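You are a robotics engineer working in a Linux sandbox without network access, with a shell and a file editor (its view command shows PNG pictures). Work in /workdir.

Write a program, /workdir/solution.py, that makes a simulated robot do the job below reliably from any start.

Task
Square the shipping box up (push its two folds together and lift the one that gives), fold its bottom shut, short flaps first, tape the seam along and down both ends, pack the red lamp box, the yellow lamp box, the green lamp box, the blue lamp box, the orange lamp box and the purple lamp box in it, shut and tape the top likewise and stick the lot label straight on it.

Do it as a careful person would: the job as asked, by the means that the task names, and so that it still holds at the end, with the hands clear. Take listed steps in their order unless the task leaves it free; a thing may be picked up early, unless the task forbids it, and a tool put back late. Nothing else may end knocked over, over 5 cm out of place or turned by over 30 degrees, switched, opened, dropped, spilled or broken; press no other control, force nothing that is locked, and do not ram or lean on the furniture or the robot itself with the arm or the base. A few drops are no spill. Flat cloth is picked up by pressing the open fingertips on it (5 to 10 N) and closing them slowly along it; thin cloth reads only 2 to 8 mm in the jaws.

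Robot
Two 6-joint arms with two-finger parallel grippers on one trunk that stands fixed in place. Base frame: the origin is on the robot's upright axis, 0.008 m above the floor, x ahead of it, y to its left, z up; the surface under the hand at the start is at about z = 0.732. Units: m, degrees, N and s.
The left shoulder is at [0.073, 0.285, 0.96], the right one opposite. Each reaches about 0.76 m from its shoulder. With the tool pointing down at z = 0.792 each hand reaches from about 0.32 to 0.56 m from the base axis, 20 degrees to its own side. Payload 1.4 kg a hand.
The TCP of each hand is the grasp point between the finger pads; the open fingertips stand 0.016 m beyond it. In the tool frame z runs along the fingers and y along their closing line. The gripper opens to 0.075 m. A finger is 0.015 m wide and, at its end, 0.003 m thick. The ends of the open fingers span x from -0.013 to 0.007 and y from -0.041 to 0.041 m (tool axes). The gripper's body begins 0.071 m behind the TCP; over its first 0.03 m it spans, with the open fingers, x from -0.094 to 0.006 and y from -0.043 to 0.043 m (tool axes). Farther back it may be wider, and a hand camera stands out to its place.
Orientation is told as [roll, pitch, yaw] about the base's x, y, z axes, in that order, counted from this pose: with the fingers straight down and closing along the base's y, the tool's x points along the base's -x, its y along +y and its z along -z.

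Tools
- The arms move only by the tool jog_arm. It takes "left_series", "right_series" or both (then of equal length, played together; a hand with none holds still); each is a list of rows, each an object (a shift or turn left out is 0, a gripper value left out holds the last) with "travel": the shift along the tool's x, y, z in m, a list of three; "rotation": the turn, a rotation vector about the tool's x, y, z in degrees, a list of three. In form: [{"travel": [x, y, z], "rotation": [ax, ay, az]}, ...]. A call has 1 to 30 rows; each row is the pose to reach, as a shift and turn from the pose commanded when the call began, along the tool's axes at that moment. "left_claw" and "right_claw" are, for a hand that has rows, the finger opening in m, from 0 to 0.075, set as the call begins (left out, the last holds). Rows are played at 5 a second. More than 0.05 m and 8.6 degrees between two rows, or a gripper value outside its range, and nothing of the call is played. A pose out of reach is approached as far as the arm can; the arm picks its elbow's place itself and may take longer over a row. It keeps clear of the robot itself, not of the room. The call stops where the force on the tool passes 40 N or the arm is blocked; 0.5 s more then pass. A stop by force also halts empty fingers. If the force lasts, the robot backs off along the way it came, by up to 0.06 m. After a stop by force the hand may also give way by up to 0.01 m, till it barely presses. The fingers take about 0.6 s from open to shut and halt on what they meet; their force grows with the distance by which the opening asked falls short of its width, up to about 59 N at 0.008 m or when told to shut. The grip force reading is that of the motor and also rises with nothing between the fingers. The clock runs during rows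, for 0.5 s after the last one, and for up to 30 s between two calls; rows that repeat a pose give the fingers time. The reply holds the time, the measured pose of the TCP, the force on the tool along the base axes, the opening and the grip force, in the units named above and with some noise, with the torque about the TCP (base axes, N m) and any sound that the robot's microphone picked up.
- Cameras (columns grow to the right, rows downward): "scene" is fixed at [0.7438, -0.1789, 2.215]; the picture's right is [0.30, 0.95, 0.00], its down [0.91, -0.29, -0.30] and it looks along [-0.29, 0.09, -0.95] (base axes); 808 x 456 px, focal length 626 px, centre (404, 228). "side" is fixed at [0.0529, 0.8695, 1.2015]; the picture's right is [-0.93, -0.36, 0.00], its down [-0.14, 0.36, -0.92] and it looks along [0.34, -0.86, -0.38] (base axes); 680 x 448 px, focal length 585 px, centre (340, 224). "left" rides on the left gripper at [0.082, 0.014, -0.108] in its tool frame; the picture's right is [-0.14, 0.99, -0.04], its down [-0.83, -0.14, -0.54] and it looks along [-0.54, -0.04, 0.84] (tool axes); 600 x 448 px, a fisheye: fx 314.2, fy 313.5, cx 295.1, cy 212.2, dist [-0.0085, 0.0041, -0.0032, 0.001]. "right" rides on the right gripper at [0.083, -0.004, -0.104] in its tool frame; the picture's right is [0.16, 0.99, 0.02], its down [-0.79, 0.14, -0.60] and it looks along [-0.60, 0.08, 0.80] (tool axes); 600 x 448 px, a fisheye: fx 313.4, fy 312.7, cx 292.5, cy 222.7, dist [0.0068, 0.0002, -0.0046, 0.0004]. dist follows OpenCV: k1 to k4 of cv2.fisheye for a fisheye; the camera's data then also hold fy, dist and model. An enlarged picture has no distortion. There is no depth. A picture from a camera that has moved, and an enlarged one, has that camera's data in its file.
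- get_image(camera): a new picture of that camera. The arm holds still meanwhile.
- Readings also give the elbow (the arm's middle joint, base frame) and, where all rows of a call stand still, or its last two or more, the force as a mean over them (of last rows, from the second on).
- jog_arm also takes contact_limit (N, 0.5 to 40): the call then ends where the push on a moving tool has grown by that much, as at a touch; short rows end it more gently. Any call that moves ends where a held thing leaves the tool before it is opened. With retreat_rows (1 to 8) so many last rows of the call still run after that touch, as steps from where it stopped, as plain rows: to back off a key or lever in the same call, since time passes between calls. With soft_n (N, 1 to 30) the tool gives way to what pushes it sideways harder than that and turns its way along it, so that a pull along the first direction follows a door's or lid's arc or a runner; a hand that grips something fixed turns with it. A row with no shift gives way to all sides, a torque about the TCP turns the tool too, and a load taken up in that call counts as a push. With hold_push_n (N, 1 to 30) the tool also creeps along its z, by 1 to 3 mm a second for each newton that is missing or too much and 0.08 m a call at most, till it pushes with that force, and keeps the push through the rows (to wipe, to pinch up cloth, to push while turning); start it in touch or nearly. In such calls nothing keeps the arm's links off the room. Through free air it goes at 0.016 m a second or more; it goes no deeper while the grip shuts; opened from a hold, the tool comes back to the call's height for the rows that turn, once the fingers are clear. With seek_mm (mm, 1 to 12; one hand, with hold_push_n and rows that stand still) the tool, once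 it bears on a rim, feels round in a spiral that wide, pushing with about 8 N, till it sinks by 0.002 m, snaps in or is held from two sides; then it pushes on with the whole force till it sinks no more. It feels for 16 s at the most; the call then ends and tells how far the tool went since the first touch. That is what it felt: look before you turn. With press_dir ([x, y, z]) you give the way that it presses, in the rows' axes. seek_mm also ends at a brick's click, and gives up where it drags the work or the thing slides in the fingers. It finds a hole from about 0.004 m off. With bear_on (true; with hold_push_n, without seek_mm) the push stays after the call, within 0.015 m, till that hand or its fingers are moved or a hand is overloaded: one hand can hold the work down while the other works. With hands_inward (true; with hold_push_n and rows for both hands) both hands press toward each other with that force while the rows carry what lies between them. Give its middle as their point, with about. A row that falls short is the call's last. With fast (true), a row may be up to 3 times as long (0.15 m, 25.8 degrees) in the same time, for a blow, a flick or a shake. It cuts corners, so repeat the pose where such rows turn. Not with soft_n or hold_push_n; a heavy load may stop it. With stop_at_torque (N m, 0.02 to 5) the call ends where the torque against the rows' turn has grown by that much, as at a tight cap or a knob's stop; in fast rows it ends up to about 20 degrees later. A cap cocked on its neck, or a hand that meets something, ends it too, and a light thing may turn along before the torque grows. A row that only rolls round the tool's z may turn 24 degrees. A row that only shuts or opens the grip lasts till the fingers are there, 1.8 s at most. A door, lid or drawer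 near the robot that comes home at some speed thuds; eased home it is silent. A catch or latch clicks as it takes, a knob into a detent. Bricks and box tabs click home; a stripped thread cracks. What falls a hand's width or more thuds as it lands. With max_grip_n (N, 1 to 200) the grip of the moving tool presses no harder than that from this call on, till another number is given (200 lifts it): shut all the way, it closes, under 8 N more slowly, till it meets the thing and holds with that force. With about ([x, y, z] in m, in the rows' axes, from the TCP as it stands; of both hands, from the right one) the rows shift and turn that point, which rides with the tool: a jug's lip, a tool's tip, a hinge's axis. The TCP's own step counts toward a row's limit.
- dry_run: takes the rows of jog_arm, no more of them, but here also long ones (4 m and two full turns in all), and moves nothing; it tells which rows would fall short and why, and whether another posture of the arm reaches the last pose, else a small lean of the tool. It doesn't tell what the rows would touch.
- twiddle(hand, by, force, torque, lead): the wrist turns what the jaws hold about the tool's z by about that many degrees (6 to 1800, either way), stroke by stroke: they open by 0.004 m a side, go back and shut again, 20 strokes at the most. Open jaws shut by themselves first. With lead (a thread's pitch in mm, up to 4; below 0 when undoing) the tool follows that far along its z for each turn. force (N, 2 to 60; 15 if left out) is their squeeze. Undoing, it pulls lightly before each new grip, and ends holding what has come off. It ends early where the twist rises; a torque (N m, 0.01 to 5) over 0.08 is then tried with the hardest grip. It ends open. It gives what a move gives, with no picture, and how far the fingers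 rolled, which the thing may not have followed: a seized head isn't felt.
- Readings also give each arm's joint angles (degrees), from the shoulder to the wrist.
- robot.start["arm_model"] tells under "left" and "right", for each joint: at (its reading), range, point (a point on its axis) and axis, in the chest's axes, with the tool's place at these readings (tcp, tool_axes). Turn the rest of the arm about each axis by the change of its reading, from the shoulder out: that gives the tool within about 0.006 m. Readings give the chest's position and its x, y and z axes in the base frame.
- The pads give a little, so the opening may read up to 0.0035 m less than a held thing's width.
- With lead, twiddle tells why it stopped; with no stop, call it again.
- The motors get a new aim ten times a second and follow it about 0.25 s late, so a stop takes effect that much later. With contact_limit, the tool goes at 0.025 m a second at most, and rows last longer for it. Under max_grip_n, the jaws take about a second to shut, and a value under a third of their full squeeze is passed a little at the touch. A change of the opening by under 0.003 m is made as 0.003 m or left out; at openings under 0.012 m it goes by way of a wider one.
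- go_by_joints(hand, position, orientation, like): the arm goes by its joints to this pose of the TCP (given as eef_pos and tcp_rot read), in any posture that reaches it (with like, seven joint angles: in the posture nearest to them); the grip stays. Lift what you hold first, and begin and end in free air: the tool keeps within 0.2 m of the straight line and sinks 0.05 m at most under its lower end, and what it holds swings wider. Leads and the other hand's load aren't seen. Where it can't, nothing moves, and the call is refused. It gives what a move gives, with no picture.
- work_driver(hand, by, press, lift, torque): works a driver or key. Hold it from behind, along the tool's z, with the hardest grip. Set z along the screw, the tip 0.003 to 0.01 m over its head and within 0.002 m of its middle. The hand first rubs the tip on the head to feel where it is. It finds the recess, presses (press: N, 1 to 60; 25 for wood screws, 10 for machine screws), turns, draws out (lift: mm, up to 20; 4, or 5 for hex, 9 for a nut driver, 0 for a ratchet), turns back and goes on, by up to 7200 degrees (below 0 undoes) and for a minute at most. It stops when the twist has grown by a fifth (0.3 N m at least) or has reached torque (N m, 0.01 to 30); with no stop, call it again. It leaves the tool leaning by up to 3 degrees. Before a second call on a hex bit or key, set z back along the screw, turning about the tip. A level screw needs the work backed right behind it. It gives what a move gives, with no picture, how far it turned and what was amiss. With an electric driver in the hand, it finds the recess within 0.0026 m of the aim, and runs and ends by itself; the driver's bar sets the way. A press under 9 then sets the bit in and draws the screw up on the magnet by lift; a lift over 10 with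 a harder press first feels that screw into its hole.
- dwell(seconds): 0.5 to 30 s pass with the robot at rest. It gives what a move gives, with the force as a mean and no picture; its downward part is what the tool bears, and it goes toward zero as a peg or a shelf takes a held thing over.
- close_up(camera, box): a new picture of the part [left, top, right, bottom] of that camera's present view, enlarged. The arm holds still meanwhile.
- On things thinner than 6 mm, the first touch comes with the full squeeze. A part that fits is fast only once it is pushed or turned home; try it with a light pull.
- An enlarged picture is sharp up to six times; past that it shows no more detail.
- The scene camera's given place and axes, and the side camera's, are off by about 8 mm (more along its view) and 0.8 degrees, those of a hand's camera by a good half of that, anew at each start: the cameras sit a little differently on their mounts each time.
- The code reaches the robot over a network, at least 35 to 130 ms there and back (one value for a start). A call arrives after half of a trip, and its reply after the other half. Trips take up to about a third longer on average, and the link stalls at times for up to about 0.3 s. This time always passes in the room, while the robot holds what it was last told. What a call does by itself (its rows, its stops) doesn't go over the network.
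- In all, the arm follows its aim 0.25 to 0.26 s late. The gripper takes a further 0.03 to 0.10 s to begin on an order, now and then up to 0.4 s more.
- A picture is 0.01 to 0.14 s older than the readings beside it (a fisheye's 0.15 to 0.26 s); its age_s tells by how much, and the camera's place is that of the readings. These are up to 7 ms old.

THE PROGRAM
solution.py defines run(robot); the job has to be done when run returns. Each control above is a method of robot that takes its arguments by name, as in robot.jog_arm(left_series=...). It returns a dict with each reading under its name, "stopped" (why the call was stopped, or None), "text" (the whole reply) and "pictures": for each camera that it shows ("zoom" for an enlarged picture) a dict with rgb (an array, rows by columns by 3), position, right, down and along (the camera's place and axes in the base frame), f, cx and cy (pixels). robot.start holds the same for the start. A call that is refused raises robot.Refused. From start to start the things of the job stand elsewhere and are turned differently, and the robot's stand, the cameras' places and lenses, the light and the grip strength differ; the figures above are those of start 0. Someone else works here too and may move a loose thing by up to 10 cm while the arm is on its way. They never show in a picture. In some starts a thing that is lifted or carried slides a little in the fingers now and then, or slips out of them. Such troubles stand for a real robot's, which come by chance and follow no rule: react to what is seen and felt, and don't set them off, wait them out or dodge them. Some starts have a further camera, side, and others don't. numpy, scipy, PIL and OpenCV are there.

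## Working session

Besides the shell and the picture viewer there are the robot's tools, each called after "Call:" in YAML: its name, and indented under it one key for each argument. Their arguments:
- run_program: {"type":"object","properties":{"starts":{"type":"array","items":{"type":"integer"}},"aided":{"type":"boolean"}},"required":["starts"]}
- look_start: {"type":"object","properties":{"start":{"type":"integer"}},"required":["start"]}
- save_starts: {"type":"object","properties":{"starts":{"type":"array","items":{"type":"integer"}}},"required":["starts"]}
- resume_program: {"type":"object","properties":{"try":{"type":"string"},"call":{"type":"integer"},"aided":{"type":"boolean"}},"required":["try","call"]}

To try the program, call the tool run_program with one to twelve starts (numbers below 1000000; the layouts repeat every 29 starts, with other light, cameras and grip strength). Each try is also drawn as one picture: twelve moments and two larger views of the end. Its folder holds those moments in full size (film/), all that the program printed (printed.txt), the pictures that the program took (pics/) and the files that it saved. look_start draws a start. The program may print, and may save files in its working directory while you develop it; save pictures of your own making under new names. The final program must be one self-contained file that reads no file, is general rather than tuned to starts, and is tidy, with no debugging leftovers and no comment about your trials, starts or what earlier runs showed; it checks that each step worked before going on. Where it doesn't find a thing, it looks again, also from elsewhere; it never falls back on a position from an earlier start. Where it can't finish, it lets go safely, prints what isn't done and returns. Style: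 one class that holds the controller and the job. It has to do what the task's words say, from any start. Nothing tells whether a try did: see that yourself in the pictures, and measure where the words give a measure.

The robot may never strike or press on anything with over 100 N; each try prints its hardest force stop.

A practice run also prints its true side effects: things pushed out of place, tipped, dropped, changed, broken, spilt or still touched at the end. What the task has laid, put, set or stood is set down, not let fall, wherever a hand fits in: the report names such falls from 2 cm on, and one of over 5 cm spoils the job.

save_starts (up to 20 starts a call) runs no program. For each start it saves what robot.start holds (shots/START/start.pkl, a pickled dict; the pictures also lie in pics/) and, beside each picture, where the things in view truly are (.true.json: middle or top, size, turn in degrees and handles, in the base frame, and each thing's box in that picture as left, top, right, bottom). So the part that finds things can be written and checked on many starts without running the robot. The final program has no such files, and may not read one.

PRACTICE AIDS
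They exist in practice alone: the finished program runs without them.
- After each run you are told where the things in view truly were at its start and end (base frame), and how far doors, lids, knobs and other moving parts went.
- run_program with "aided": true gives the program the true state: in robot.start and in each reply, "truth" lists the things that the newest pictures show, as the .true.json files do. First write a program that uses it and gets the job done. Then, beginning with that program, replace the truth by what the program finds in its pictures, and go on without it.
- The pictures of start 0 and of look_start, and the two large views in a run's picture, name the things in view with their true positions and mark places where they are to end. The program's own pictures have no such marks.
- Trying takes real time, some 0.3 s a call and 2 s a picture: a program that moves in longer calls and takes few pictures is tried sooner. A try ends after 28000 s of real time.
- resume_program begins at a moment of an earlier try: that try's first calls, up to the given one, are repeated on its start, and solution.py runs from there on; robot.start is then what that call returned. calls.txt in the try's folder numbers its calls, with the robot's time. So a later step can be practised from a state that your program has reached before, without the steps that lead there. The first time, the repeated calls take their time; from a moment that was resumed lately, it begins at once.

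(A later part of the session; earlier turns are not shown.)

Call:
run_program:
  starts: [243,251,257,241]
  aided: true

```text
start 243: the program ran to its end; ended at 417 s after 242 calls; force stops 0; side effects: red lamp box was let fall 3 cm into its place; green lamp box was let fall 5 cm into its place; purple lamp box was let fall 3 cm into its place; picture: runs/147_start243/film.png
truly, at the start (base frame, m): red lamp box middle [0.637, -0.26, 0.777], turned -153.0 degrees; shipping box inside top [0.477, 0.15, 0.813], turned -76.0 degrees; yellow lamp box middle [0.473, -0.367, 0.777], turned -10.0 degrees; green lamp box middle [0.449, -0.21, 0.777], turned 64.0 degrees; blue lamp box middle [0.513, -0.487, 0.777], turned -11.0 degrees; orange lamp box middle [0.625, -0.17, 0.777], turned -23.0 degrees; purple lamp box middle [0.511, -0.153, 0.777], turned 23.0 degrees; lot label middle [0.405, 0.54, 0.809], turned -106.0 degrees; shipping box left bottom flap middle [0.429, 0.175, 0.742], turned to 0.0 degrees (shut 90.0, open 0.0); shipping box front bottom flap middle [0.434, 0.14, 0.736], turned to 0.0 degrees (shut 90.0, open 0.0); shipping box back bottom flap middle [0.469, -0.006, 0.745], turned to 0.0 degrees (shut 90.0, open 0.0); shipping box right bottom flap middle [0.481, -0.039, 0.738], turned to -0.0 degrees (shut 90.0, open 0.0); shipping box left wall middle [0.517, 0.196, 0.742], turned to 2.0 degrees (shut 90.0, open 0.0); shipping box back wall middle [0.56, 0.017, 0.745], turned to 178.0 degrees (shut 90.0, open 0.0); shipping box left top flap middle [0.604, 0.218, 0.742], turned to 0.0 degrees (shut 90.0, open 0.0); shipping box front top flap middle [0.616, 0.184, 0.736], turned to 0.0 degrees (shut 90.0, open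 0.0)
truly, at the end (base frame, m): red lamp box middle [0.539, -0.257, 0.777], turned -4.0 degrees; shipping box inside top [0.477, 0.15, 0.813], turned -76.0 degrees; yellow lamp box middle [0.438, -0.357, 0.777], turned 149.0 degrees; green lamp box middle [0.434, -0.249, 0.758], turned 84.0 degrees; blue lamp box middle [0.501, -0.431, 0.777], turned 140.0 degrees; orange lamp box middle [0.406, -0.2, 0.777], turned 3.0 degrees; purple lamp box middle [0.524, -0.151, 0.777], turned 104.0 degrees; lot label middle [0.405, 0.54, 0.809], turned -106.0 degrees; label feeder middle [0.441, 0.529, 0.772], turned -106.0 degrees; shipping box left bottom flap middle [0.429, 0.175, 0.742], turned to 0.0 degrees (shut 90.0, open 0.0); blue tape gun middle [0.554, 0.353, 0.763], turned 58.0 degrees
truly, parts that move: shipping box left bottom flap turns from 90 (shut) to 0 (open) degrees: 0 at the start, 0 to 0 on the way, 0 at the end; shipping box front bottom flap turns from 90 (shut) to 0 (open) degrees: 0 at the start, 0 to 0 on the way, 0 at the end; shipping box back bottom flap turns from 90 (shut) to 0 (open) degrees: 0 at the start, 0 to 0 on the way, 0 at the end; shipping box right bottom flap turns from 90 (shut) to 0 (open) degrees: -0 at the start, -0 to -0 on the way, -0 at the end; shipping box left wall turns from 90 (shut) to 0 (open) degrees: 2 at the start, 2 to 2 on the way, 2 at the end; shipping box back wall turns from 90 (shut) to 0 (open) degrees: 178 at the start, 178 to 178 on the way, 178 at the end; shipping box left top flap turns from 90 (shut) to 0 (open) degrees: 0 at the start, 0 to 0 on the way, 0 at the end; shipping box front top flap turns from 90 (shut) to 0 (open) degrees: 0 at the start, 0 to 0 on the way, 0 at the end

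start 251: the program ran to its end; ended at 358 s after 208 calls; force stops 0; side effects: yellow lamp box was let fall 4 cm into its place; green lamp box was let fall 2 cm into its place; picture: runs/147_start251/film.png
truly, at the start (base frame, m): shipping box middle [0.512, 0.002, 0.746], turned -84.0 degrees; red lamp box middle [0.445, -0.462, 0.786], turned 54.0 degrees; shipping box inside top [0.462, -0.004, 0.823], turned -84.0 degrees; yellow lamp box middle [0.437, -0.373, 0.786], turned 71.0 degrees; green lamp box middle [0.312, -0.394, 0.786], turned 83.0 degrees; blue lamp box middle [0.448, -0.301, 0.786], turned -23.0 degrees; orange lamp box middle [0.346, -0.309, 0.786], turned 55.0 degrees; purple lamp box middle [0.622, -0.303, 0.786], turned -88.0 degrees; lot label middle [0.392, 0.461, 0.819], turned -93.0 degrees; shipping box left bottom flap middle [0.418, 0.027, 0.753], turned to 0.0 degrees (shut 90.0, open 0.0); shipping box front bottom flap middle [0.418, -0.009, 0.746], turned to 0.0 degrees (shut 90.0, open 0.0); shipping box back bottom flap middle [0.434, -0.158, 0.755], turned to 0.0 degrees (shut 90.0, open 0.0); shipping box left wall middle [0.508, 0.036, 0.753], turned to 2.0 degrees (shut 90.0, open 0.0); shipping box right bottom flap middle [0.442, -0.192, 0.749], turned to -0.0 degrees (shut 90.0, open 0.0); shipping box back wall middle [0.528, -0.148, 0.755], turned to 178.0 degrees (shut 90.0, open 0.0); packing tape roll middle [0.519, -0.61, 0.767], turned 41.0 degrees
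truly, at the end (base frame, m): shipping box middle [0.512, 0.002, 0.746], turned -84.0 degrees; red lamp box middle [0.445, -0.462, 0.786], turned 54.0 degrees; shipping box inside top [0.462, -0.004, 0.823], turned -84.0 degrees; yellow lamp box middle [0.322, -0.295, 0.768], turned 175.0 degrees; green lamp box middle [0.348, -0.448, 0.786], turned 72.0 degrees; blue lamp box middle [0.399, -0.375, 0.786], turned -104.0 degrees; orange lamp box middle [0.513, -0.365, 0.768], turned 69.0 degrees; purple lamp box middle [0.622, -0.303, 0.786], turned -88.0 degrees; lot label middle [0.392, 0.461, 0.819], turned -93.0 degrees; shipping box right bottom flap middle [0.442, -0.192, 0.749], turned to -0.0 degrees (shut 90.0, open 0.0); shipping box back bottom flap middle [0.434, -0.158, 0.755], turned to 0.0 degrees (shut 90.0, open 0.0); shipping box back wall middle [0.528, -0.148, 0.755], turned to 178.0 degrees (shut 90.0, open 0.0); label feeder middle [0.43, 0.459, 0.782], turned -93.0 degrees; shipping box front bottom flap middle [0.418, -0.009, 0.746], turned to 0.0 degrees (shut 90.0, open 0.0); shipping box left bottom flap middle [0.418, 0.027, 0.753], turned to 0.0 degrees (shut 90.0, open 0.0); shipping box back top flap middle [0.621, -0.137, 0.755], turned to 0.0 degrees (shut 90.0, open 0.0)
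truly, parts that move: shipping box left bottom flap turns from 90 (shut) to 0 (open) degrees: 0 at the start, 0 to 0 on the way, 0 at the end; shipping box front bottom flap turns from 90 (shut) to 0 (open) degrees: 0 at the start, 0 to 0 on the way, 0 at the end; shipping box back bottom flap turns from 90 (shut) to 0 (open) degrees: 0 at the start, 0 to 0 on the way, 0 at the end; shipping box left wall turns from 90 (shut) to 0 (open) degrees: 2 at the start, 2 to 2 on the way, 2 at the end; shipping box right bottom flap turns from 90 (shut) to 0 (open) degrees: -0 at the start, -0 to -0 on the way, -0 at the end; shipping box back wall turns from 90 (shut) to 0 (open) degrees: 178 at the start, 178 to 178 on the way, 178 at the end; shipping box left top flap turns from 90 (shut) to 0 (open) degrees: 0 at the start, 0 to 0 on the way, 0 at the end; shipping box front top flap turns from 90 (shut) to 0 (open) degrees: 0 at the start, 0 to 0 on the way, 0 at the end

start 257: the program ran to its end; ended at 427 s after 249 calls; force stops 0; side effects: sc lamp was dropped, not set down; red lamp box was let fall 5 cm into its place; picture: runs/147_start257/film.png
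truly, at the start (base frame, m): red lamp box middle [0.474, -0.3, 0.787], turned 140.0 degrees; shipping box inside top [0.365, 0.136, 0.822], turned -95.0 degrees; yellow lamp box middle [0.375, -0.303, 0.787], turned 31.0 degrees; green lamp box middle [0.611, -0.287, 0.787], turned 124.0 degrees; blue lamp box middle [0.523, -0.224, 0.787], turned 98.0 degrees; orange lamp box middle [0.46, -0.384, 0.787], turned 76.0 degrees; purple lamp box middle [0.351, -0.198, 0.787], turned 171.0 degrees; lot label middle [0.382, 0.511, 0.819], turned -81.0 degrees; shipping box back bottom flap middle [0.307, -0.009, 0.755], turned to 0.0 degrees (shut 90.0, open 0.0); shipping box front bottom flap middle [0.321, 0.14, 0.746], turned to 0.0 degrees (shut 90.0, open 0.0); shipping box right bottom flap middle [0.307, -0.045, 0.748], turned to -0.0 degrees (shut 90.0, open 0.0); shipping box left bottom flap middle [0.328, 0.174, 0.752], turned to 0.0 degrees (shut 90.0, open 0.0); shipping box back wall middle [0.4, -0.018, 0.755], turned to 178.0 degrees (shut 90.0, open 0.0); shipping box left wall middle [0.418, 0.166, 0.752], turned to 2.0 degrees (shut 90.0, open 0.0); shipping box back top flap middle [0.493, -0.027, 0.755], turned to 0.0 degrees (shut 90.0, open 0.0); shipping box right top flap middle [0.486, -0.062, 0.748], turned to -0.0 degrees (shut 90.0, open 0.0)
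truly, at the end (base frame, m): red lamp box middle [0.481, -0.363, 0.767], turned 81.0 degrees; shipping box inside top [0.365, 0.136, 0.822], turned -95.0 degrees; yellow lamp box middle [0.413, -0.203, 0.787], turned 11.0 degrees; green lamp box middle [0.475, -0.286, 0.787], turned 94.0 degrees; blue lamp box middle [0.529, -0.2, 0.787], turned 8.0 degrees; orange lamp box middle [0.388, -0.409, 0.787], turned -69.0 degrees; purple lamp box middle [0.424, -0.484, 0.787], turned 32.0 degrees; lot label middle [0.382, 0.511, 0.819], turned -81.0 degrees; label feeder middle [0.42, 0.517, 0.781], turned -81.0 degrees; blue tape gun middle [0.461, 0.333, 0.773], turned 32.0 degrees; shipping box left bottom flap middle [0.328, 0.174, 0.752], turned to 0.0 degrees (shut 90.0, open 0.0); shipping box right bottom flap middle [0.307, -0.045, 0.748], turned to -0.0 degrees (shut 90.0, open 0.0); shipping box front bottom flap middle [0.321, 0.14, 0.746], turned to 0.0 degrees (shut 90.0, open 0.0); shipping box back bottom flap middle [0.307, -0.009, 0.755], turned to 0.0 degrees (shut 90.0, open 0.0); shipping box left wall middle [0.418, 0.166, 0.752], turned to 2.0 degrees (shut 90.0, open 0.0); shipping box right wall middle [0.397, -0.054, 0.748], turned to 2.0 degrees (shut 90.0, open 0.0)
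truly, parts that move: shipping box back bottom flap turns from 90 (shut) to 0 (open) degrees: 0 at the start, 0 to 0 on the way, 0 at the end; shipping box front bottom flap turns from 90 (shut) to 0 (open) degrees: 0 at the start, 0 to 0 on the way, 0 at the end; shipping box right bottom flap turns from 90 (shut) to 0 (open) degrees: -0 at the start, -0 to -0 on the way, -0 at the end; shipping box left bottom flap turns from 90 (shut) to 0 (open) degrees: 0 at the start, 0 to 0 on the way, 0 at the end; shipping box back wall turns from 90 (shut) to 0 (open) degrees: 178 at the start, 178 to 178 on the way, 178 at the end; shipping box left wall turns from 90 (shut) to 0 (open) degrees: 2 at the start, 2 to 2 on the way, 2 at the end; shipping box back top flap turns from 90 (shut) to 0 (open) degrees: 0 at the start, 0 to 0 on the way, 0 at the end; shipping box right top flap turns from 90 (shut) to 0 (open) degrees: -0 at the start, -0 to -0 on the way, -0 at the end

start 241: the program ran to its end; ended at 492 s after 280 calls; force stops 0; side effects: red lamp box was let fall 4 cm into its place; picture: runs/147_start241/film.png
truly, at the start (base frame, m): shipping box middle [0.418, 0.145, 0.733], turned -81.0 degrees; red lamp box middle [0.509, -0.266, 0.775], turned 134.0 degrees; shipping box inside top [0.369, 0.137, 0.81], turned -81.0 degrees; yellow lamp box middle [0.475, -0.203, 0.775], turned -90.0 degrees; green lamp box middle [0.56, -0.38, 0.775], turned -119.0 degrees; blue lamp box middle [0.39, -0.312, 0.775], turned 142.0 degrees; orange lamp box middle [0.37, -0.236, 0.775], turned 73.0 degrees; purple lamp box middle [0.366, -0.42, 0.775], turned 151.0 degrees; lot label middle [0.544, 0.537, 0.806], turned -80.0 degrees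; shipping box front bottom flap middle [0.325, 0.13, 0.733], turned to 0.0 degrees (shut 90.0, open 0.0); shipping box left bottom flap middle [0.323, 0.166, 0.74], turned to 0.0 degrees (shut 90.0, open 0.0); shipping box back bottom flap middle [0.348, -0.018, 0.742], turned to 0.0 degrees (shut 90.0, open 0.0); shipping box back wall middle [0.441, -0.003, 0.742], turned to 178.0 degrees (shut 90.0, open 0.0); shipping box left wall middle [0.412, 0.18, 0.74], turned to 2.0 degrees (shut 90.0, open 0.0); shipping box back top flap middle [0.534, 0.011, 0.742], turned to 0.0 degrees (shut 90.0, open 0.0); shipping box left top flap middle [0.501, 0.194, 0.74], turned to 0.0 degrees (shut 90.0, open 0.0)
truly, at the end (base frame, m): 
truly, parts that move: shipping box front bottom flap turns from 90 (shut) to 0 (open) degrees: 0 at the start, 0 to 0 on the way, -0 at the end; shipping box left bottom flap turns from 90 (shut) to 0 (open) degrees: 0 at the start, 0 to 0 on the way, 0 at the end; shipping box back bottom flap turns from 90 (shut) to 0 (open) degrees: 0 at the start, 0 to 0 on the way, 0 at the end; shipping box back wall turns from 90 (shut) to 0 (open) degrees: 178 at the start, 178 to 178 on the way, 178 at the end; shipping box left wall turns from 90 (shut) to 0 (open) degrees: 2 at the start, 2 to 2 on the way, 2 at the end; shipping box back top flap turns from 90 (shut) to 0 (open) degrees: 0 at the start, 0 to 0 on the way, 0 at the end; shipping box left top flap turns from 90 (shut) to 0 (open) degrees: 0 at the start, 0 to 0 on the way, 0 at the end; shipping box front top flap turns from 90 (shut) to 0 (open) degrees: 0 at the start, 0 to 0 on the way, -0 at the end
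```

```bash
cd /workdir; for f in runs/147*/out.txt; do echo $f; cut -c1-200 $f; done
```

```text
runs/147_start241/out.txt

== [77] t=120.0 s1
FOUND 90 purple [ 0.4034 -0.5007 64.1757  0.0453  0.085  90.    ] [0.413, -0.487, 0.775] 154.0 0
  ease 1.0
  took 103 [ 0.4111 -0.4893 64.2024  0.0455  0.0849  0.    ]
   miss 0.0035735612642782133
  stood 110 [ 0.4135 -0.4947 59.3102  0.0454  0.0849  0.    ] [0.417, -0.492, 0.775] 149.0 0
FOUND 124 orange [  0.4056  -0.4009 158.8517   0.0448   0.085   90.    ] [0.407, -0.4, 0.754] 76.0 90
  ease 0.5494408353129111
  took 131 [  0.4036  -0.4016 159.1009   0.0446   0.0852  90.    ]
   miss 0.0035808766883751453
  stood 139 [ 0.44   -0.422  68.7265  0.0449  0.0852  0.    ] [0.443, -0.419, 0.775] 69.0 0
FOUND 153 blue [ 0.3779 -0.3119 -3.3563  0.044   0.085  90.    ] [0.379, -0.311, 0.754] 85.0 90
  ease 1.0
[158] reach (travel) -14.7 right [ -4.  70.  43. 101.  87.   0.]
[161] reach -12.1 right [-4. 70. 46. 99. 87.  0.]
[162] reach -3.1 right [-4. 80. 45. 90. 87.  0.]
[163] reach -13.5 right [ -4.  69.  46. 100.  87.   0.]
   AGAIN: the hand gets no hold of the blue lamp box
[164] reach (travel) -13.5 right [ -4.  69.  46. 100.  87.   0.]
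[167] reach -12.3 right [-3. 70. 46. 99. 87.  0.]
[168] reach -3.3 right [-3. 80. 45. 90. 87.  0.]
[169] reach -13.8 right [ -3.  69.  45. 100.  87.   0.]
   AGAIN: the hand gets no hold of the blue lamp box
[170] reach (travel) -13.8 right [ -3.  69.  45. 100.  87.   0.]
[173] reach -12.3 right [-3. 70. 46. 99. 87.  0.]
[175] reach -8.8 right [-3. 73. 47. 95. 87.  0.]
  took 175 [ 0.3749 -0.3112 -4.5574  0.0445  0.0857 90.    ]
   miss 0.0028610697138204966
  stood 183 [ 0.3821 -0.3077 36.2457  0.0449  0.0857  0.    ] [0.384, -0.307, 0.775] 36.0 180
FOUND 196 yellow [ 0.3714 -0.2276 47.9145  0.0447  0.085  90.    ] [0.372, -0.227, 0.754] -28.0 90
  ease -0.9043717702209492
[198] reach (travel) -5.8 right [ 24.  63.  57.  92. 102. -21.]
[201] reach -3.1 right [ 24.  63.  60.  90. 102. -21.]
  took 203 [ 0.3685 -0.2278 48.4351  0.0448  0.0853 90.    ]
   miss 0.004050805001609259
  stood 211 [ 0.3981 -0.2125  8.3934  0.0448  0.0853  0.    ] [0.4, -0.212, 0.775] 9.0 180
FOUND 224 red [ 0.4844 -0.22   29.0845  0.0444  0.085  90.    ] [0.558, -0.251, 0.775] 138.0 0
  ease -12.66998902090545
[226] reach (travel) -63.3 right [ 13.  80.  14. 120.  97. 166.]
[229] reach (travel) -62.6 right [ 13.  80.  14. 120.  97. 166.]
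[230] reach -61.8 right [ 13.  81.  14. 119.  97. 166.]
[231] reach -58.4 right [ 13.  89.  14. 111.  97. 166.]
[232] reach -62.6 right [ 13.  80.  14. 120.  97. 166.]
   AGAIN: the hand gets no hold of the red lamp box
[233] reach (travel) -62.6 right [ 13.  80.  14. 120.  97. 166.]
[236] reach (travel) -62.3 right [ 14.  80.  14. 120.  97. 166.]
[237] reach -61.4 right [ 14.  81.  14. 119.  97. 166.]
[238] reach -58.1 right [ 14.  89.  14. 111.  97. 166.]
[239] reach -62.3 right [ 14.  80.  14. 120.  97. 166.]
   AGAIN: the hand gets no hold of the red lamp box
[240] reach (travel) -62.3 right [ 14.  80.  14. 120.  97. 166.]
[243] reach (travel) -60.2 right [ 14.  80.  14. 120.  99. 164.]
[244] reach -59.3 right [ 14.  81.  14. 119.  99. 164.]
[245] reach -55.9 right [ 14.  89.  14. 110.  99. 164.]
[246] reach -60.2 right [ 14.  80.  14. 120.  99. 164.]
   AGAIN: the hand gets no hold of the red lamp box
  FAIL 246 the hand gets no hold of the red lamp box
[247] reach -50.4 right [ 13.  79.  14. 118.  99. 158.]
[249] reach -29.6 right [  8.  68.  14. 113.  92. 117.]
FOUND 264 green [ 0.4941 -0.3593 82.3787  0.0452  0.085  90.    ] [0.56, -0.38, 0.775] -119.0 0
  ease 1.0
  took 271 [ 0.5027 -0.3551 82.4538  0.0444  0.085   0.    ]
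   miss 0.0048862455488385415
  stood 280 [ 0.5069 -0.3532 13.267   0.0446  0.085   0.    ] [0.56, -0.38, 0.775] -119.0 0

== [280] t=492.3 end
runs/147_start243/out.txt

== [77] t=114.2 s1
FOUND 91 green [ 0.4343 -0.2476 -1.2192  0.0474  0.085  90.    ] [0.434, -0.248, 0.758] 94.0 90
   miss 0.003884246951735615
  ease -9.980198174943716
[107] reach (travel) -49.9 right [  4.  85.  14. 116.  85.   8.]
   AGAIN: the hand gets no hold of the green lamp box
   AGAIN: the hand gets no hold of the green lamp box
   AGAIN: the hand gets no hold of the green lamp box
  FAIL 134 the hand gets no hold of the green lamp box
FOUND 151 yellow [ 0.4324 -0.3636 -4.9411  0.048   0.085  90.    ] [0.432, -0.364, 0.758] -107.0 90
  ease -10.1663442258919
[153] reach (travel) -50.8 right [ -9.  85.  14. 116.  91.  -0.]
[156] reach (travel) -48.7 right [ -9.  85.  14. 116.  91.  -1.]
[157] reach -47.2 right [ -9.  86.  14. 115.  91.  -1.]
[159] reach -43.5 right [ -9.  89.  14. 112.  91.  -1.]
  took 159 [ 0.4281 -0.3635 -4.7115  0.0481  0.0852 90.    ]
   miss 0.0028262025435217275
  stood 167 [ 0.4382 -0.3564 58.1046  0.048   0.0852  0.    ] [0.438, -0.357, 0.777] 149.0 180
FOUND 181 purple [ 0.5258 -0.152  14.0196  0.0482  0.085   0.    ] [0.524, -0.151, 0.777] 104.0 0
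FOUND 195 blue [  0.4659  -0.4398 168.6166   0.047    0.085   90.    ] [0.465, -0.443, 0.758] -99.0 90
  ease 0.7004319960645381
  took 206 [  0.4654  -0.4416 170.6227   0.0471   0.0849  90.    ]
   miss 0.0045122225057444565
  stood 214 [ 0.5008 -0.431  49.0912  0.0476  0.0849  0.    ] [0.501, -0.431, 0.777] 140.0 0
FOUND 228 orange [ 0.407  -0.1998  3.1045  0.0476  0.085   0.    ] [0.406, -0.2, 0.777] 3.0 0
FOUND 242 red [ 0.5401 -0.2573 -3.983   0.048   0.085   0.    ] [0.539, -0.257, 0.777] -4.0 0

== [242] t=416.8 end
runs/147_start251/out.txt

== [77] t=124.1 s1
FOUND 90 green [ 0.3456 -0.4478 71.5213  0.0462  0.085   0.    ] [0.348, -0.448, 0.786] 72.0 0
FOUND 104 orange [  0.5114  -0.3652 158.9888   0.0459   0.085   90.    ] [0.513, -0.365, 0.768] 69.0 90
   AGAIN: the hand gets no hold of the yellow lamp box
   miss 0.0026178339175223497
   miss 0.0023773731041563106
  ease 0.694223743233142
   AGAIN: the hand gets no hold of the orange lamp box
   AGAIN: the hand gets no hold of the orange lamp box
   AGAIN: the hand gets no hold of the orange lamp box
  FAIL 174 the hand gets no hold of the orange lamp box
[177] reach -8.5 right [-7. 49. 35. 95. 90. 10.]
FOUND 192 yellow [  0.321   -0.2954 173.319    0.046    0.0849  90.    ] [0.322, -0.295, 0.768] 175.0 90
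  ease -2.245785036802277
[201] !! right hand out of reach, approached as far as the arm can: row 3 (row 3: the arm would meet the robot's body; short by 0.017 m and 0.0 degrees)
  FAIL 202 a pose was out of reach
[205] !! right hand out of reach, approached as far as the arm can: row 6 (row 6: the arm would meet the robot's body; short by 0.008 m and 0.0 degrees)
[206] REFUSED go_by_joints it found no way there; nothing moved
[207] !! right hand out of reach, approached as far as the arm can: row 1 (row 1: the arm would meet the robot's body; short by 0.03 m and 4.0 degrees)
ABORT * near + far / 5000)]))
    ~~~~~~~~~~~^^^^^^^^^^^^^^^^^^^^^^^^^^^^^^^^^^^^^^^^^^^^^^^^^^^^^^^^^^^^^^^^^^^^^^^^^^^
  File "solution.py", line 2332, in travel
    s.worst = (0,); BoxPacker.travel(s, *a, **k); s.mark()
                    ~~~~~~~~~~~~~~~~^^^^^^^^^^^^
  File "solution.py", line 572, in travel
    self.play({hand: way}, None if claw is None else {hand: claw}, pace=0.4 if self.bears(hand) else 1)
    ~~~~~~~~~^^^^^^^^^^^^^^^^^^^^^^^^^^^^^^^^^^^^^^^^^^^^^^^^^^^^^^^^^^^^^^^^^^^^^^^^^^^^^^^^^^^^^^^^^^
  File "solution.py", line 453, in play
    self.fall_short(rows, max(map(float, re.findall(r"short by ([\d.]+) m", reply["text"])), default=1))
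    ~~~~~~~~~~~~~~~^^^^^^^^^^^^^^^^^^^^^^^^^^^^^^^^^^^^^^^^^^^^^^^^^^^^^^^^^^^^^^^^^^^^^^^^^^^^^^^^^^^^^
  File "solution.py", line 463, in fall_short
    raise RuntimeError("a pose was out of reach")
RuntimeError: a pose was out of reach


== [208] t=357.5 end
runs/147_start257/out.txt

== [77] t=119.8 s1
FOUND 91 purple [  0.4044  -0.4871 161.7572   0.0466   0.085   90.    ] [0.409, -0.488, 0.767] 79.0 90
  ease 1.0
  took 99 [  0.4074  -0.4879 161.9845   0.0467   0.0851  90.    ]
   miss 0.004572718371512519
  stood 107 [ 0.421  -0.485  31.2384  0.0468  0.0851  0.    ] [0.424, -0.484, 0.787] 32.0 0
FOUND 120 yellow [ 0.4114 -0.2036 10.7513  0.047   0.085   0.    ] [0.413, -0.203, 0.787] 11.0 0
FOUND 133 orange [  0.4683  -0.3737 157.23     0.047    0.085   90.    ] [0.471, -0.374, 0.767] 69.0 90
  ease 0.5360759407000268
  took 144 [  0.4691  -0.3746 158.4279   0.0466   0.0853  90.    ]
   miss 0.005812228852546286
  stood 152 [ 0.3905 -0.3348 53.907   0.0469  0.0853  0.    ] [0.392, -0.334, 0.787] -36.0 0
FOUND 166 red [  0.4794  -0.3643 170.9219   0.0466   0.085   90.    ] [0.481, -0.363, 0.767] 81.0 90
   miss 0.003472232967556721
  ease 0.15379190160624057
   AGAIN: the hand gets no hold of the red lamp box
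   AGAIN: the hand gets no hold of the red lamp box
   AGAIN: the hand gets no hold of the red lamp box
  FAIL 218 the hand gets no hold of the red lamp box
[221] reach -5.6 right [-9. 45. 42. 92. 88.  1.]
FOUND 236 blue [ 0.5274 -0.2017  7.2364  0.0463  0.085   0.    ] [0.529, -0.2, 0.787] 8.0 0
FOUND 249 green [ 0.473  -0.2869  2.9503  0.0467  0.085   0.    ] [0.475, -0.286, 0.787] 94.0 0

== [249] t=427.3 end
```

```bash
cd /workdir; ls; ls src; wc -l src/*.py; ls runs | tail -20
```

```text
cal
dev
exp
pics
py
runs
shots
solution.py
src
start0
tools
view
00_head.py
10_kin.py
20_motion.py
30_vision.py
35_shapes.py
38_calib.py
40_survey.py
50_gun.py
55_square.py
60_flaps.py
65_tape.py
70_turn.py
75_pack.py
80_label.py
90_job.py
99_end.py
   188 src/00_head.py
   202 src/10_kin.py
   215 src/20_motion.py
   235 src/30_vision.py
    67 src/35_shapes.py
    86 src/38_calib.py
   190 src/40_survey.py
   190 src/50_gun.py
   201 src/55_square.py
   126 src/60_flaps.py
   247 src/65_tape.py
    44 src/70_turn.py
   127 src/75_pack.py
    83 src/80_label.py
    67 src/90_job.py
     3 src/99_end.py
  2271 total
145_start246
145_start247
145_start248
145_start249
146_start250
146_start251
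146_start252
146_start253
146_start254
146_start255
146_start256
146_start257
146_start258
146_start259
146_start260
146_start261
147_start241
147_start243
147_start251
147_start257
```

```bash
cd /workdir; cat src/75_pack.py
```

```text
    # ------------------------------------------------------------------ packing

    @staticmethod
    def lamp_holds(height, leans):
        """Poses of the hand on the upper end of a lamp box, in its frame. Those for a long reach are less deep."""
        return [aim((0.078 - height / 2 - 0.012 * np.hypot(*R[:2, 2])) * Z + (TIP - 0.012 * (abs(lean) > 55)) * R[:, 2], R)
                for lean in leans for R in (spin(yaw * Z) @ spin(lean * Y) @ DOWN for yaw in range(0, 360, 90))]

    def lamp_ease(self, name, place, hold, ignore=()):
        return self.ease("right", [self.grasp(name, place, hold, up) for up in (0, 0.08)], (name, *ignore), place[3] + 0.016)

    def best_lamp_hold(self, name, ignore=()):
        """An upright hold if one can be had; of equal ones, that which is nearest to the hand's pose."""
        def score(hold):
            turn = np.linalg.norm(unspin(self.grasp(name, place, hold).R @ self.pose("right").R.T))
            return self.lamp_ease(name, place, hold, ignore) + 0.45 * (hold.R[2, 2] < -0.99) - 0.3 * hold.R[2, 2] - turn / 2000

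        place = self.places[name]
        leans = (45, -45, 55, -55) if place[5] else (0, 15, -15, 30, -30, 45, -45, -56, -66)
        return max(self.lamp_holds(place[4], leans), key=score)

    def take_lamp(self, name):
        side = self.places[name][3]
        return self.insist(partial(self.take, name, "right", partial(self.best_lamp_hold, name), side, 0.016, 12),
                           f"the hand gets no hold of the {title(name)}")

    def set_lamp_down(self, name, hold, rightward=0):
        """Stands the held lamp box where it can be taken upright: near its last place, or so far to the right of that."""
        def place_of(numbers):
            return vec(*numbers, *last[3:5], 0)

        def score(numbers):
            place = place_of(numbers)
            free = min(1, self.on_map(self.inland, place) / 0.02 - 2.5, self.gap(wire([self.lamp_block(place)]), ["table"]) / 0.03)
            if free < 0.5:
                return free - 9
            upright = max(self.lamp_ease(name, place, other) for other in self.lamp_holds(place[4], [0]))
            return free + min(upright, self.lamp_ease(name, place, hold)) - np.linalg.norm((place - last)[:2] + (0, rightward))

        last = self.places[name]
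        bounds = [(0.3, 0.56), (-0.55, -0.1 - rightward), (-180, 180)]
        self.set_down("right", place_of(self.choose(score, bounds, 7, 16)), last[3] + 0.016)

    def set_aside(self, name):
        self.set_lamp_down(name, self.take_lamp(name), 0.15)
        self.stand_back("right")

    def clear_way_to(self, name):
        """Sets aside the lamp boxes that keep the hand from this one."""
        place = self.locate(name, "right")
        if self.lamp_ease(name, place, self.best_lamp_hold(name)) < 0.4:
            goal = self.grasp(name, place, self.best_lamp_hold(name, HUES))
            hand = self.balls("right", self.posture("right", goal)[0], place[3] + 0.016)
            for other in sorted(HUES.keys() & self.obstacles.keys() - {name}, key=lambda other: self.places[other][0]):
                if block_gap(hand, self.obstacles[other][0]) < 0.012:
                    self.set_aside(other)

    @staticmethod
    def way_in(slot, hold, height):
        """Aims that lower a lamp box into its slot. In the far row it leans, which leaves the fingers room."""
        along, across = slot
        far, camera = across > 0, 180 * (along < 0)
        steps = [(0.035, 0.21, 20), (0.03, 0.15, 13), (0.025, 0.1, 8), (0.035, 0.03, 8), (across, 0.004, 8)] if far else \
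                [(across + 0.01, 0.21, 20), (across + 0.005, 0.15, 13), (across, 0.1, 4), (across, 0.03, 0), (across, 0.001, 0)]
        turn, floor = spin(90 * round((camera - heading(hold.R[:, 0])) / 90) * Z), BOARD * (1 + bool(along)) - ON_BOTTOM
        return [aim(vec(along, a, floor + up) + spin(lean * X) @ turn @ (hold.p + height / 2 * Z), spin(lean * X) @ turn @ hold.R)
                for a, up, lean in steps]

    def packing_place(self):
        """Where the right hand reaches all the slots, with room round the lamp boxes."""
        def score(numbers):
            place = vec(*numbers, 90)
            way = [np.c_[walls[:, :3] @ spin(yaw * Z).T + (x, y, 0), walls[:, 3]]
                   for x, y, yaw, _ in np.linspace(self.places["box"], place, 7)[1:]]
            free = min(1, self.gap(way[-1], ("box", "table")) / 0.07, self.on_map(self.inland, place) / 0.02 - 4.5,
                       self.gap(np.vstack(way), ("box", "table", "spot")) / 0.003 - 4)
            room = min(self.room("right", self.on_box(goal, place)) for goal in aims)
            sliding = self.ease_of_both([self.end_aims(place, 0.015, 0.09, out=out) for out in (0, 0.035)], ["box"])
            return 2 * free + min(1, room / 8) + sliding - np.abs(place - self.places["box"]) @ (1, 1, 0.002, 0)

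        hold, walls = self.lamp_holds(LAMP_HEIGHT, [0])[0], wire(self.standing_box(vec(0, 0, 0, 90))[::3])
        aims = [goal for slot in SLOTS for goal in self.way_in(slot, hold, LAMP_HEIGHT)[:3]]
        return vec(*self.choose(score, [(0.37, 0.5), (-0.14, 0.08), (-75, -42)], 10, 8), 90)

    def bring_box_to_lamps(self):
        """Slides the box to where it can be packed. Lamp boxes that it would crowd or cut off there are first set aside."""
        def free(name):
            walls, goal = self.standing_box(place), self.grasp(name, self.places[name], self.best_lamp_hold(name, (*HUES, "box")))
            arm = self.balls("right", self.posture("right", goal)[0], 0.06)
            way = min(block_gap(arm, wall) for wall in walls) if goal.R[2, 2] > -0.8 else 1
            return min(way + 0.01, block_gap(wire(walls), self.obstacles[name][0]))

        for spare in (3, 2, 1, 0):
            self.things_moved()
            place = self.packing_place()
            name = min(HUES, key=free)
            P("   least free", name, free(name))
            if free(name) > 0.03 or not spare:
                break
            self.set_aside(name)
        self.slide_box(place)

    def lower_into_box(self, way):
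        """Lowers the held lamp box along its way in. It tells whether it got past its neighbours."""
        self.follow_box()
        self.work({"right": way[:3]}, 0.02)
        self.work({"right": way[3:4]}, 0.012)
        free = self.above_aim("right") < 0.014
        self.work({"right": way[4:] if free else way[2::-1]}, 0.012)
        return free

    def pack(self, name, slot):
        """Stands a lamp box in its slot. One that can't be taken upright is first brought to where it can."""
        self.clear_way_to(name)
        for _ in range(3):
            hold = self.take_lamp(name)
            if hold.R[2, 2] < -0.99:
                break
            self.set_lamp_down(name, hold)
        self.expect(self.arms["right"].load, f"the right hand gets no upright hold of the {title(name)}")
        side, height = self.places[name][3:5]
        way = self.way_in(slot, hold, height)
        self.travel("right", self.on_box(way[0]))
        self.insist(partial(self.lower_into_box, way), f"the {title(name)} doesn't go in")
        self.release("right", side + 0.01)
        self.work({"right": [shifted(way[-1], 0.03 * Z), way[2], shifted(way[1], 0.02 * Z)]}, 0.02)
```

```bash
cd /workdir; grep -n "fallen" src/*.py; cat src/90_job.py
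```

```text
src/00_head.py:177:        self.fallen = ()
src/20_motion.py:93:                self.fallen, arm.load = (hand, arm.load.name), None
src/40_survey.py:56:        for tipped, palest in itertools.product((90, 0) if name in self.fallen else [0], (0.33, 0.2)):
src/50_gun.py:59:        balls, self.fallen = wire(self.obstacles.pop(name)), ()
src/90_job.py:21:    def find_fallen(self):
src/90_job.py:23:        hand, name = self.fallen
src/90_job.py:35:                P("   FALLEN", self.fallen, self.pose(self.fallen[0]).p)
src/90_job.py:36:                self.find_fallen()
    # ------------------------------------------------------------------ the job

    def steps(self):
        """What is to be done, how, and which hands may let go in order to begin it anew."""
        tape = partial(self.insist, self.lay_strip, "the tape doesn't go on in one piece")
        return [("find the things", self.survey, HANDS),
                ("lay the tape gun ready", lambda: self.shift_gun(self.parking_place()), HANDS),
                ("square the box up", partial(self.insist, self.square_up, "the carton doesn't open"), HANDS),
                ("stand it on its head", self.stand_up, ()),
                ("fold its bottom shut", self.shut_flaps, ()),
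                ("tape its bottom", tape, ["left"]),
                ("turn it over", self.turn_over, ()),
                ("bring it to the lamp boxes", self.bring_box_to_lamps, HANDS),
                *((f"pack the {title(name)}", partial(self.pack, name, slot), HANDS) for name, slot in zip(HUES, SLOTS)),
                ("slide the box back", lambda: self.slide_box(self.work_place()), HANDS),
                ("fold its top shut", self.shut_flaps, ()),
                ("tape its top", tape, ["left"]),
                ("put the tape gun back", self.put_gun_back, HANDS),
                ("stick the label on", self.stick_label, ())]

    def find_fallen(self):
        """Finds what has slipped out of a hand."""
        hand, name = self.fallen
        guess = vec(*self.pose(hand).p[:2], *self.places[name][2:])
        self.grip(hand, 0.05)
        self.stand_back(hand)
        self.locate(name, hand, guess, 0.25)

    def see_through(self, step, hands):
        """Does a step. It does it anew if a thing slips out of the fingers, and after other trouble if hands may let go."""
        for spare in (3, 2, 1, 0):
            try:
                return step()
            except InterruptedError:
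                P("   FALLEN", self.fallen, self.pose(self.fallen[0]).p)
                self.find_fallen()
            except (RuntimeError, self.robot.Refused):
                P("   ANEW", __import__("sys").exc_info()[1])
                if not (hands and spare):
                    raise
                for hand in hands:
                    self.let_go(hand)
        raise RuntimeError("things keep slipping out of the fingers")

    def let_go(self, hand):
        """Sets down what a hand bears, or draws it off what it touches, and folds the arm away."""
        arm = self.arms[hand]
        if arm.load:
            self.set_down(hand, self.places[arm.load.name], min(OPEN, self.opening(hand) + 0.02))
        else:
            self.move({hand: [self.pose(hand)]})
            self.grip(hand, 0.03)
            self.move({hand: [shifted(arm.goal, 0.05 * Z - 0.03 * arm.goal.R[:, 2])]})
        self.stand_back(hand)

    def run(self):
        steps = self.steps()
        try:
            while steps:
                self.see_through(*steps[0][1:])
                del steps[0]
        except Exception as trouble:
            print(f"Stopped, as {trouble}. Not done: {', '.join(what for what, *_ in steps)}.")
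            for hand in HANDS:
                with suppress(Exception):
                    self.let_go(hand)
```

```bash
cd /workdir; cat src/40_survey.py
```

```text
    # ------------------------------------------------------------------ finding the things

    def learn_card_colour(self, view):
        """The flat carton is the main thing of weak colour in the middle of the table."""
        pixels = self.project(view, self.patch(vec(0.46, 0.02, self.table), 0.08, 0.16))
        rgb = self.sample(self.smooth(view), pixels)[self.sample(self.unhidden(view), pixels) > 0.5]
        self.card = dict.fromkeys(self.lenses, np.median(rgb[rgb.min(1) > 0.55 * rgb.max(1)], 0))

    def spot_carton(self, view, guess, reach):
        """The place of the lying carton. A guess with a fourth number is of one that may gape by any angle."""
        def shape(place):
            return [corners(block) for block in self.lying_carton(*place)]
        flat, fits = len(guess) == 3, [(None, 0.5)]
        likeness = self.likeness(view, self.card[view.camera], 0.028, 0.4) if flat else self.shaded_card(view)
        for start in [guess] if flat else [vec(*guess[:3], corner) for corner in (90, 55, 20)]:
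            place, score = self.search(view, likeness, shape, start, reach, guess[2] + np.arange(-51, 52, 3))
            if score > 0.4:
                fits.append(self.fit([view], [likeness], self.flat_faces if flat else shape, place, (0.02, 0.02, 5, 20)[:len(guess)]))
        return max(fits, key=lambda fit: fit[1])[0]

    def spot_box(self, view, guess, reach):
        """The place of the standing box, whose flaps may lean a little more or less than thought."""
        def shape(numbers):
            return [corners(block) for block in self.standing_box(numbers[:4], numbers[4:])]
        likeness, guess, spreads = self.shaded_card(view), np.r_[guess, self.flaps], (0.01, 0.01, 4, 2, 2, 2, 2, 2)
        place, met = self.fit([view], [likeness], shape, guess, spreads)
        if met < 0.7:
            start, _ = self.search(view, likeness, shape, guess, reach, guess[2] + np.arange(-48, 49, 4))
            place, met = max((place, met), self.fit([view], [likeness], shape, start, spreads), key=lambda fit: fit[1])
        P("   box", place.round(3), round(met, 2))
        return place[:4] if met > 0.5 else None

    def spot_gun(self, view, guess, reach):
        def shape(place):
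            return self.gun_faces(*self.lying_gun(place))
        likeness = self.only_hue(view, "blue")
        place, score = self.search(view, likeness, shape, guess, reach, np.arange(-180, 180, 6))
        place, met = self.fit([view], [likeness], shape, place, (0.01, 0.01, 10), (8, 4))
        return place if score > 0.5 and met > 0.5 else None

    def spot_label(self, view, guess, reach):
        def shape(place):
            return [corners(self.label_block(place))]
        centre = self.label_block(guess).centre
        likeness = self.paper(view, centre)
        place, score = self.search(view, self.small_patches(view, likeness, centre), shape, guess, reach, np.arange(-180, 0, 6))
        place, met = self.fit([view], [likeness], shape, place, (0.01, 0.01, 10, 0.001), (8, 4))
        return place if score > 0.5 and met > 0.62 else None

    def spot_lamp(self, name, view, guess, reach):
        """The place of a lamp box by its upper face, which glare may make pale. One that fell may lie on its side."""
        def top(place):
            return [corners(self.lamp_block(place))[slice(4) if place[5] else slice(1, 8, 2)]]
        size = min(150, np.ptp(self.project(view, top(vec(*guess[:5], 0))[0]), axis=0).mean())
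        light = self.smooth(view).max(-1)
        for tipped, palest in itertools.product((90, 0) if name in self.fallen else [0], (0.33, 0.2)):
            kernel = np.ones((2 * int(size / (5 if tipped else 12)) + 1,) * 2)
            likeness = self.hue_likeness(view, name, palest)
            patches = self.small_patches(view, cv2.morphologyEx(likeness, cv2.MORPH_CLOSE, kernel), top(guess)[0][0])
            place, score = self.search(view, patches, top, vec(*guess[:5], tipped), reach, np.arange(0, 90 + tipped, 10),
                                       LAMP_SIDE if tipped else LAMP_HEIGHT)
            middle = self.project(view, self.patch(top(place)[0].mean(0), 0.015, 0.015, 0.002))
            lit = np.clip(20 * (light / (1 + np.percentile(self.sample(light, middle), 35)) - 0.8), -1, likeness)
            place, met = self.fit([view], [cv2.morphologyEx(np.float32(lit), cv2.MORPH_CLOSE, kernel)], top, place,
                                  (0.01, 0.01, 20, 0.001, 0.0003, 0), (int(size / 8) + 3, 4))
            if score > 0.55 and met > 0.55:
                return place
        return None

    def looks(self, hand, area, near):
        """Views of an area: as things stand, with the arm out of the way, and from its hand."""
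        if near:
            yield self.look(hand)
        yield self.look("scene", area)
        self.stand_back(hand, area)
        yield self.look("scene", area)
        for middle in area[[12, 6, 8, 18, 16]]:
            for q in self.viewpoints(hand, middle + (area - area.mean(0)) / 4, 2, 0.35):
                self.travel(hand, self.pose_at(hand, q))
                yield self.look(hand)

    def locate(self, name, hand, guess=None, reach=0.13, near=False):
        """Finds a thing that lies within reach of where it was last seen, or of a guess."""
        spot, size = {"carton": (self.spot_carton, 0.2), "box": (self.spot_box, 0.12), "gun": (self.spot_gun, 0.08),
                      "label": (self.spot_label, 0.04)}.get(name, (partial(self.spot_lamp, name), 0.02))
        guess = self.places[name] if guess is None else guess
        area = self.patch(vec(*guess[:2], self.table + 0.05), reach + size, reach + size, (reach + size) / 2)
        for view in self.looks(hand, area.reshape(-1, 3), near):
            place = spot(view, guess, reach)
            if place is not None:
                return self.note(name, place)
        raise RuntimeError(f"the {title(name)} isn't to be seen")

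    def follow_box(self):
        """Keeps track of the box while a hand holds it."""
        place = self.places["box"]
        area = self.patch(vec(*place[:2], self.table + 0.1), 0.2, 0.2, 0.2).reshape(-1, 3)
        seen = self.spot_box(self.look("scene", area), place, 0.07)
        if seen is None:
            seen = self.spot_box(self.look("scene"), place, 0.16)
        self.expect(seen is not None, "the box isn't to be seen")
        self.note("box", seen)

    def approach(self, name, aims_at, claw=0, near=False):
        """Brings hands to the aims for a thing's place, and looks again till the thing is still in that place."""
        for attempt in range(5):
            before = self.places[name]
            goals = aims_at(before)
            for hand, goal in goals.items():
                self.travel(hand, goal, claw)
            place = self.locate(name, hand, near=near)
            new = aims_at(place)
            if all(alike(goals[hand], new[hand]) for hand in goals) or attempt and np.linalg.norm((place - before)[:2]) < 0.015:
                for hand in goals:
                    if not alike(self.pose(hand), new[hand]):
                        self.travel(hand, new[hand], claw)
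                return place
        raise RuntimeError(f"the {title(name)} doesn't stay in its place")

    def things_moved(self):
        """Looks over the lamp boxes that stand on the table, and tells whether one has been moved."""
        view, moved = self.look("scene", self.patch(vec(0.48, -0.3, self.table), 0.25, 0.35, 0.05).reshape(-1, 3)), False
        for name in HUES.keys() & self.obstacles.keys():
            place = self.spot_lamp(name, view, self.places[name], 0.12)
            if place is not None and np.linalg.norm((place - self.places[name])[:2]) > 0.012:
                moved = True
                self.note(name, place)
        return moved

    def note(self, name, place):
        """Keeps a thing's place in mind, also as an obstacle."""
        self.places[name] = place
        if name == "carton":
            self.obstacles[name] = self.lying_carton(*place)
        elif name == "box":
            self.obstacles[name] = self.standing_box(place)
        elif name == "gun":
            self.obstacles[name] = self.gun_blocks(*self.lying_gun(place))
        elif name == "label":
            self.obstacles[name] = [self.label_block(place)]
            if place[3] < ON_BOTTOM - 0.02:
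                self.obstacles["feeder"] = [self.feeder_block(place)]
        else:
            self.obstacles[name] = [self.lamp_block(place)]
        return place

    def map_table(self, views):
        """Maps the table's top and what stands on it besides the things of the job."""
        def distances(mask):
            return MAP_CELL * cv2.distanceTransform(np.uint8(~mask), cv2.DIST_L2, 5)

        def wide_parts(mask, *size):
            return cv2.morphologyEx(np.uint8(mask), cv2.MORPH_OPEN, np.ones(size)) > 0

        grid = self.patch(vec(*(MAP_CORNER + (0.6, 1)), self.table), 0.6, 1, MAP_CELL)
        bare, covered = np.zeros((2,) + grid.shape[:2], bool)
        for view in views:
            pixels = self.project(view, grid)
            hue, saturation, value, table = self.hues(view)
            things = self.outline(view, [corners(block._replace(half=block.half + 0.015))
                                         for name in (*self.places, "feeder") for block in self.obstacles[name]])[0]
            seen = self.unhidden(view)
            bare |= self.sample(seen * (np.abs(hue - table) < 12) * (saturation > 0.35) * (value > 0.06), pixels) > 0.5
            covered |= self.sample(seen * (1 - things), pixels) > 0.5
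        rim = cv2.convexHull(np.int32(np.argwhere(wide_parts(bare & (grid[..., 0] > 0.2), 5, 5))[:, ::-1]))
        top = cv2.fillConvexPoly(np.zeros(bare.shape, np.uint8), rim, 1) > 0
        low = wide_parts(top & covered & ~bare, 3, 3)
        tall = wide_parts(low | (~top & (grid[..., 0] > 0.7)), 11, 45)
        self.inland, self.clutter = distances(~top), [(distances(low), FEEDER[2]), (distances(tall), 0.27)]
        R = spin(-wrap(cv2.minAreaRect(rim)[2], 90) * Z)
        wall = (grid[top] @ R[:, 1]).min() - 0.04
        self.obstacles["room"] = [Block((wall - 0.5) * R[:, 1] + Z, R, vec(2, 0.5, 1))]
        self.obstacles["table"] = [Block(vec(0.8, 0, self.table - 0.5), np.eye(3), vec(0.6, 1, 0.5))]

    def survey(self):
        """Finds everything that the job needs."""
        for hand in HANDS:
            self.stand_back(hand)
        self.learn_card_colour(self.look("scene"))
        self.calibrate()
        self.home = self.locate("gun", "left", vec(0.46, 0.33, 0), 0.26)
        self.locate("label", "left", vec(0.46, 0.48, 0, FEEDER[2]), 0.24)
        for name in HUES:
            self.locate(name, "right", vec(0.5, -0.34, 0, LAMP_SIDE, LAMP_HEIGHT, 0), 0.3)
        for hand in HANDS:
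            self.stand_back(hand)
        self.map_table([self.look("scene")])
        for hand in HANDS:
            self.feel_table(hand)
```

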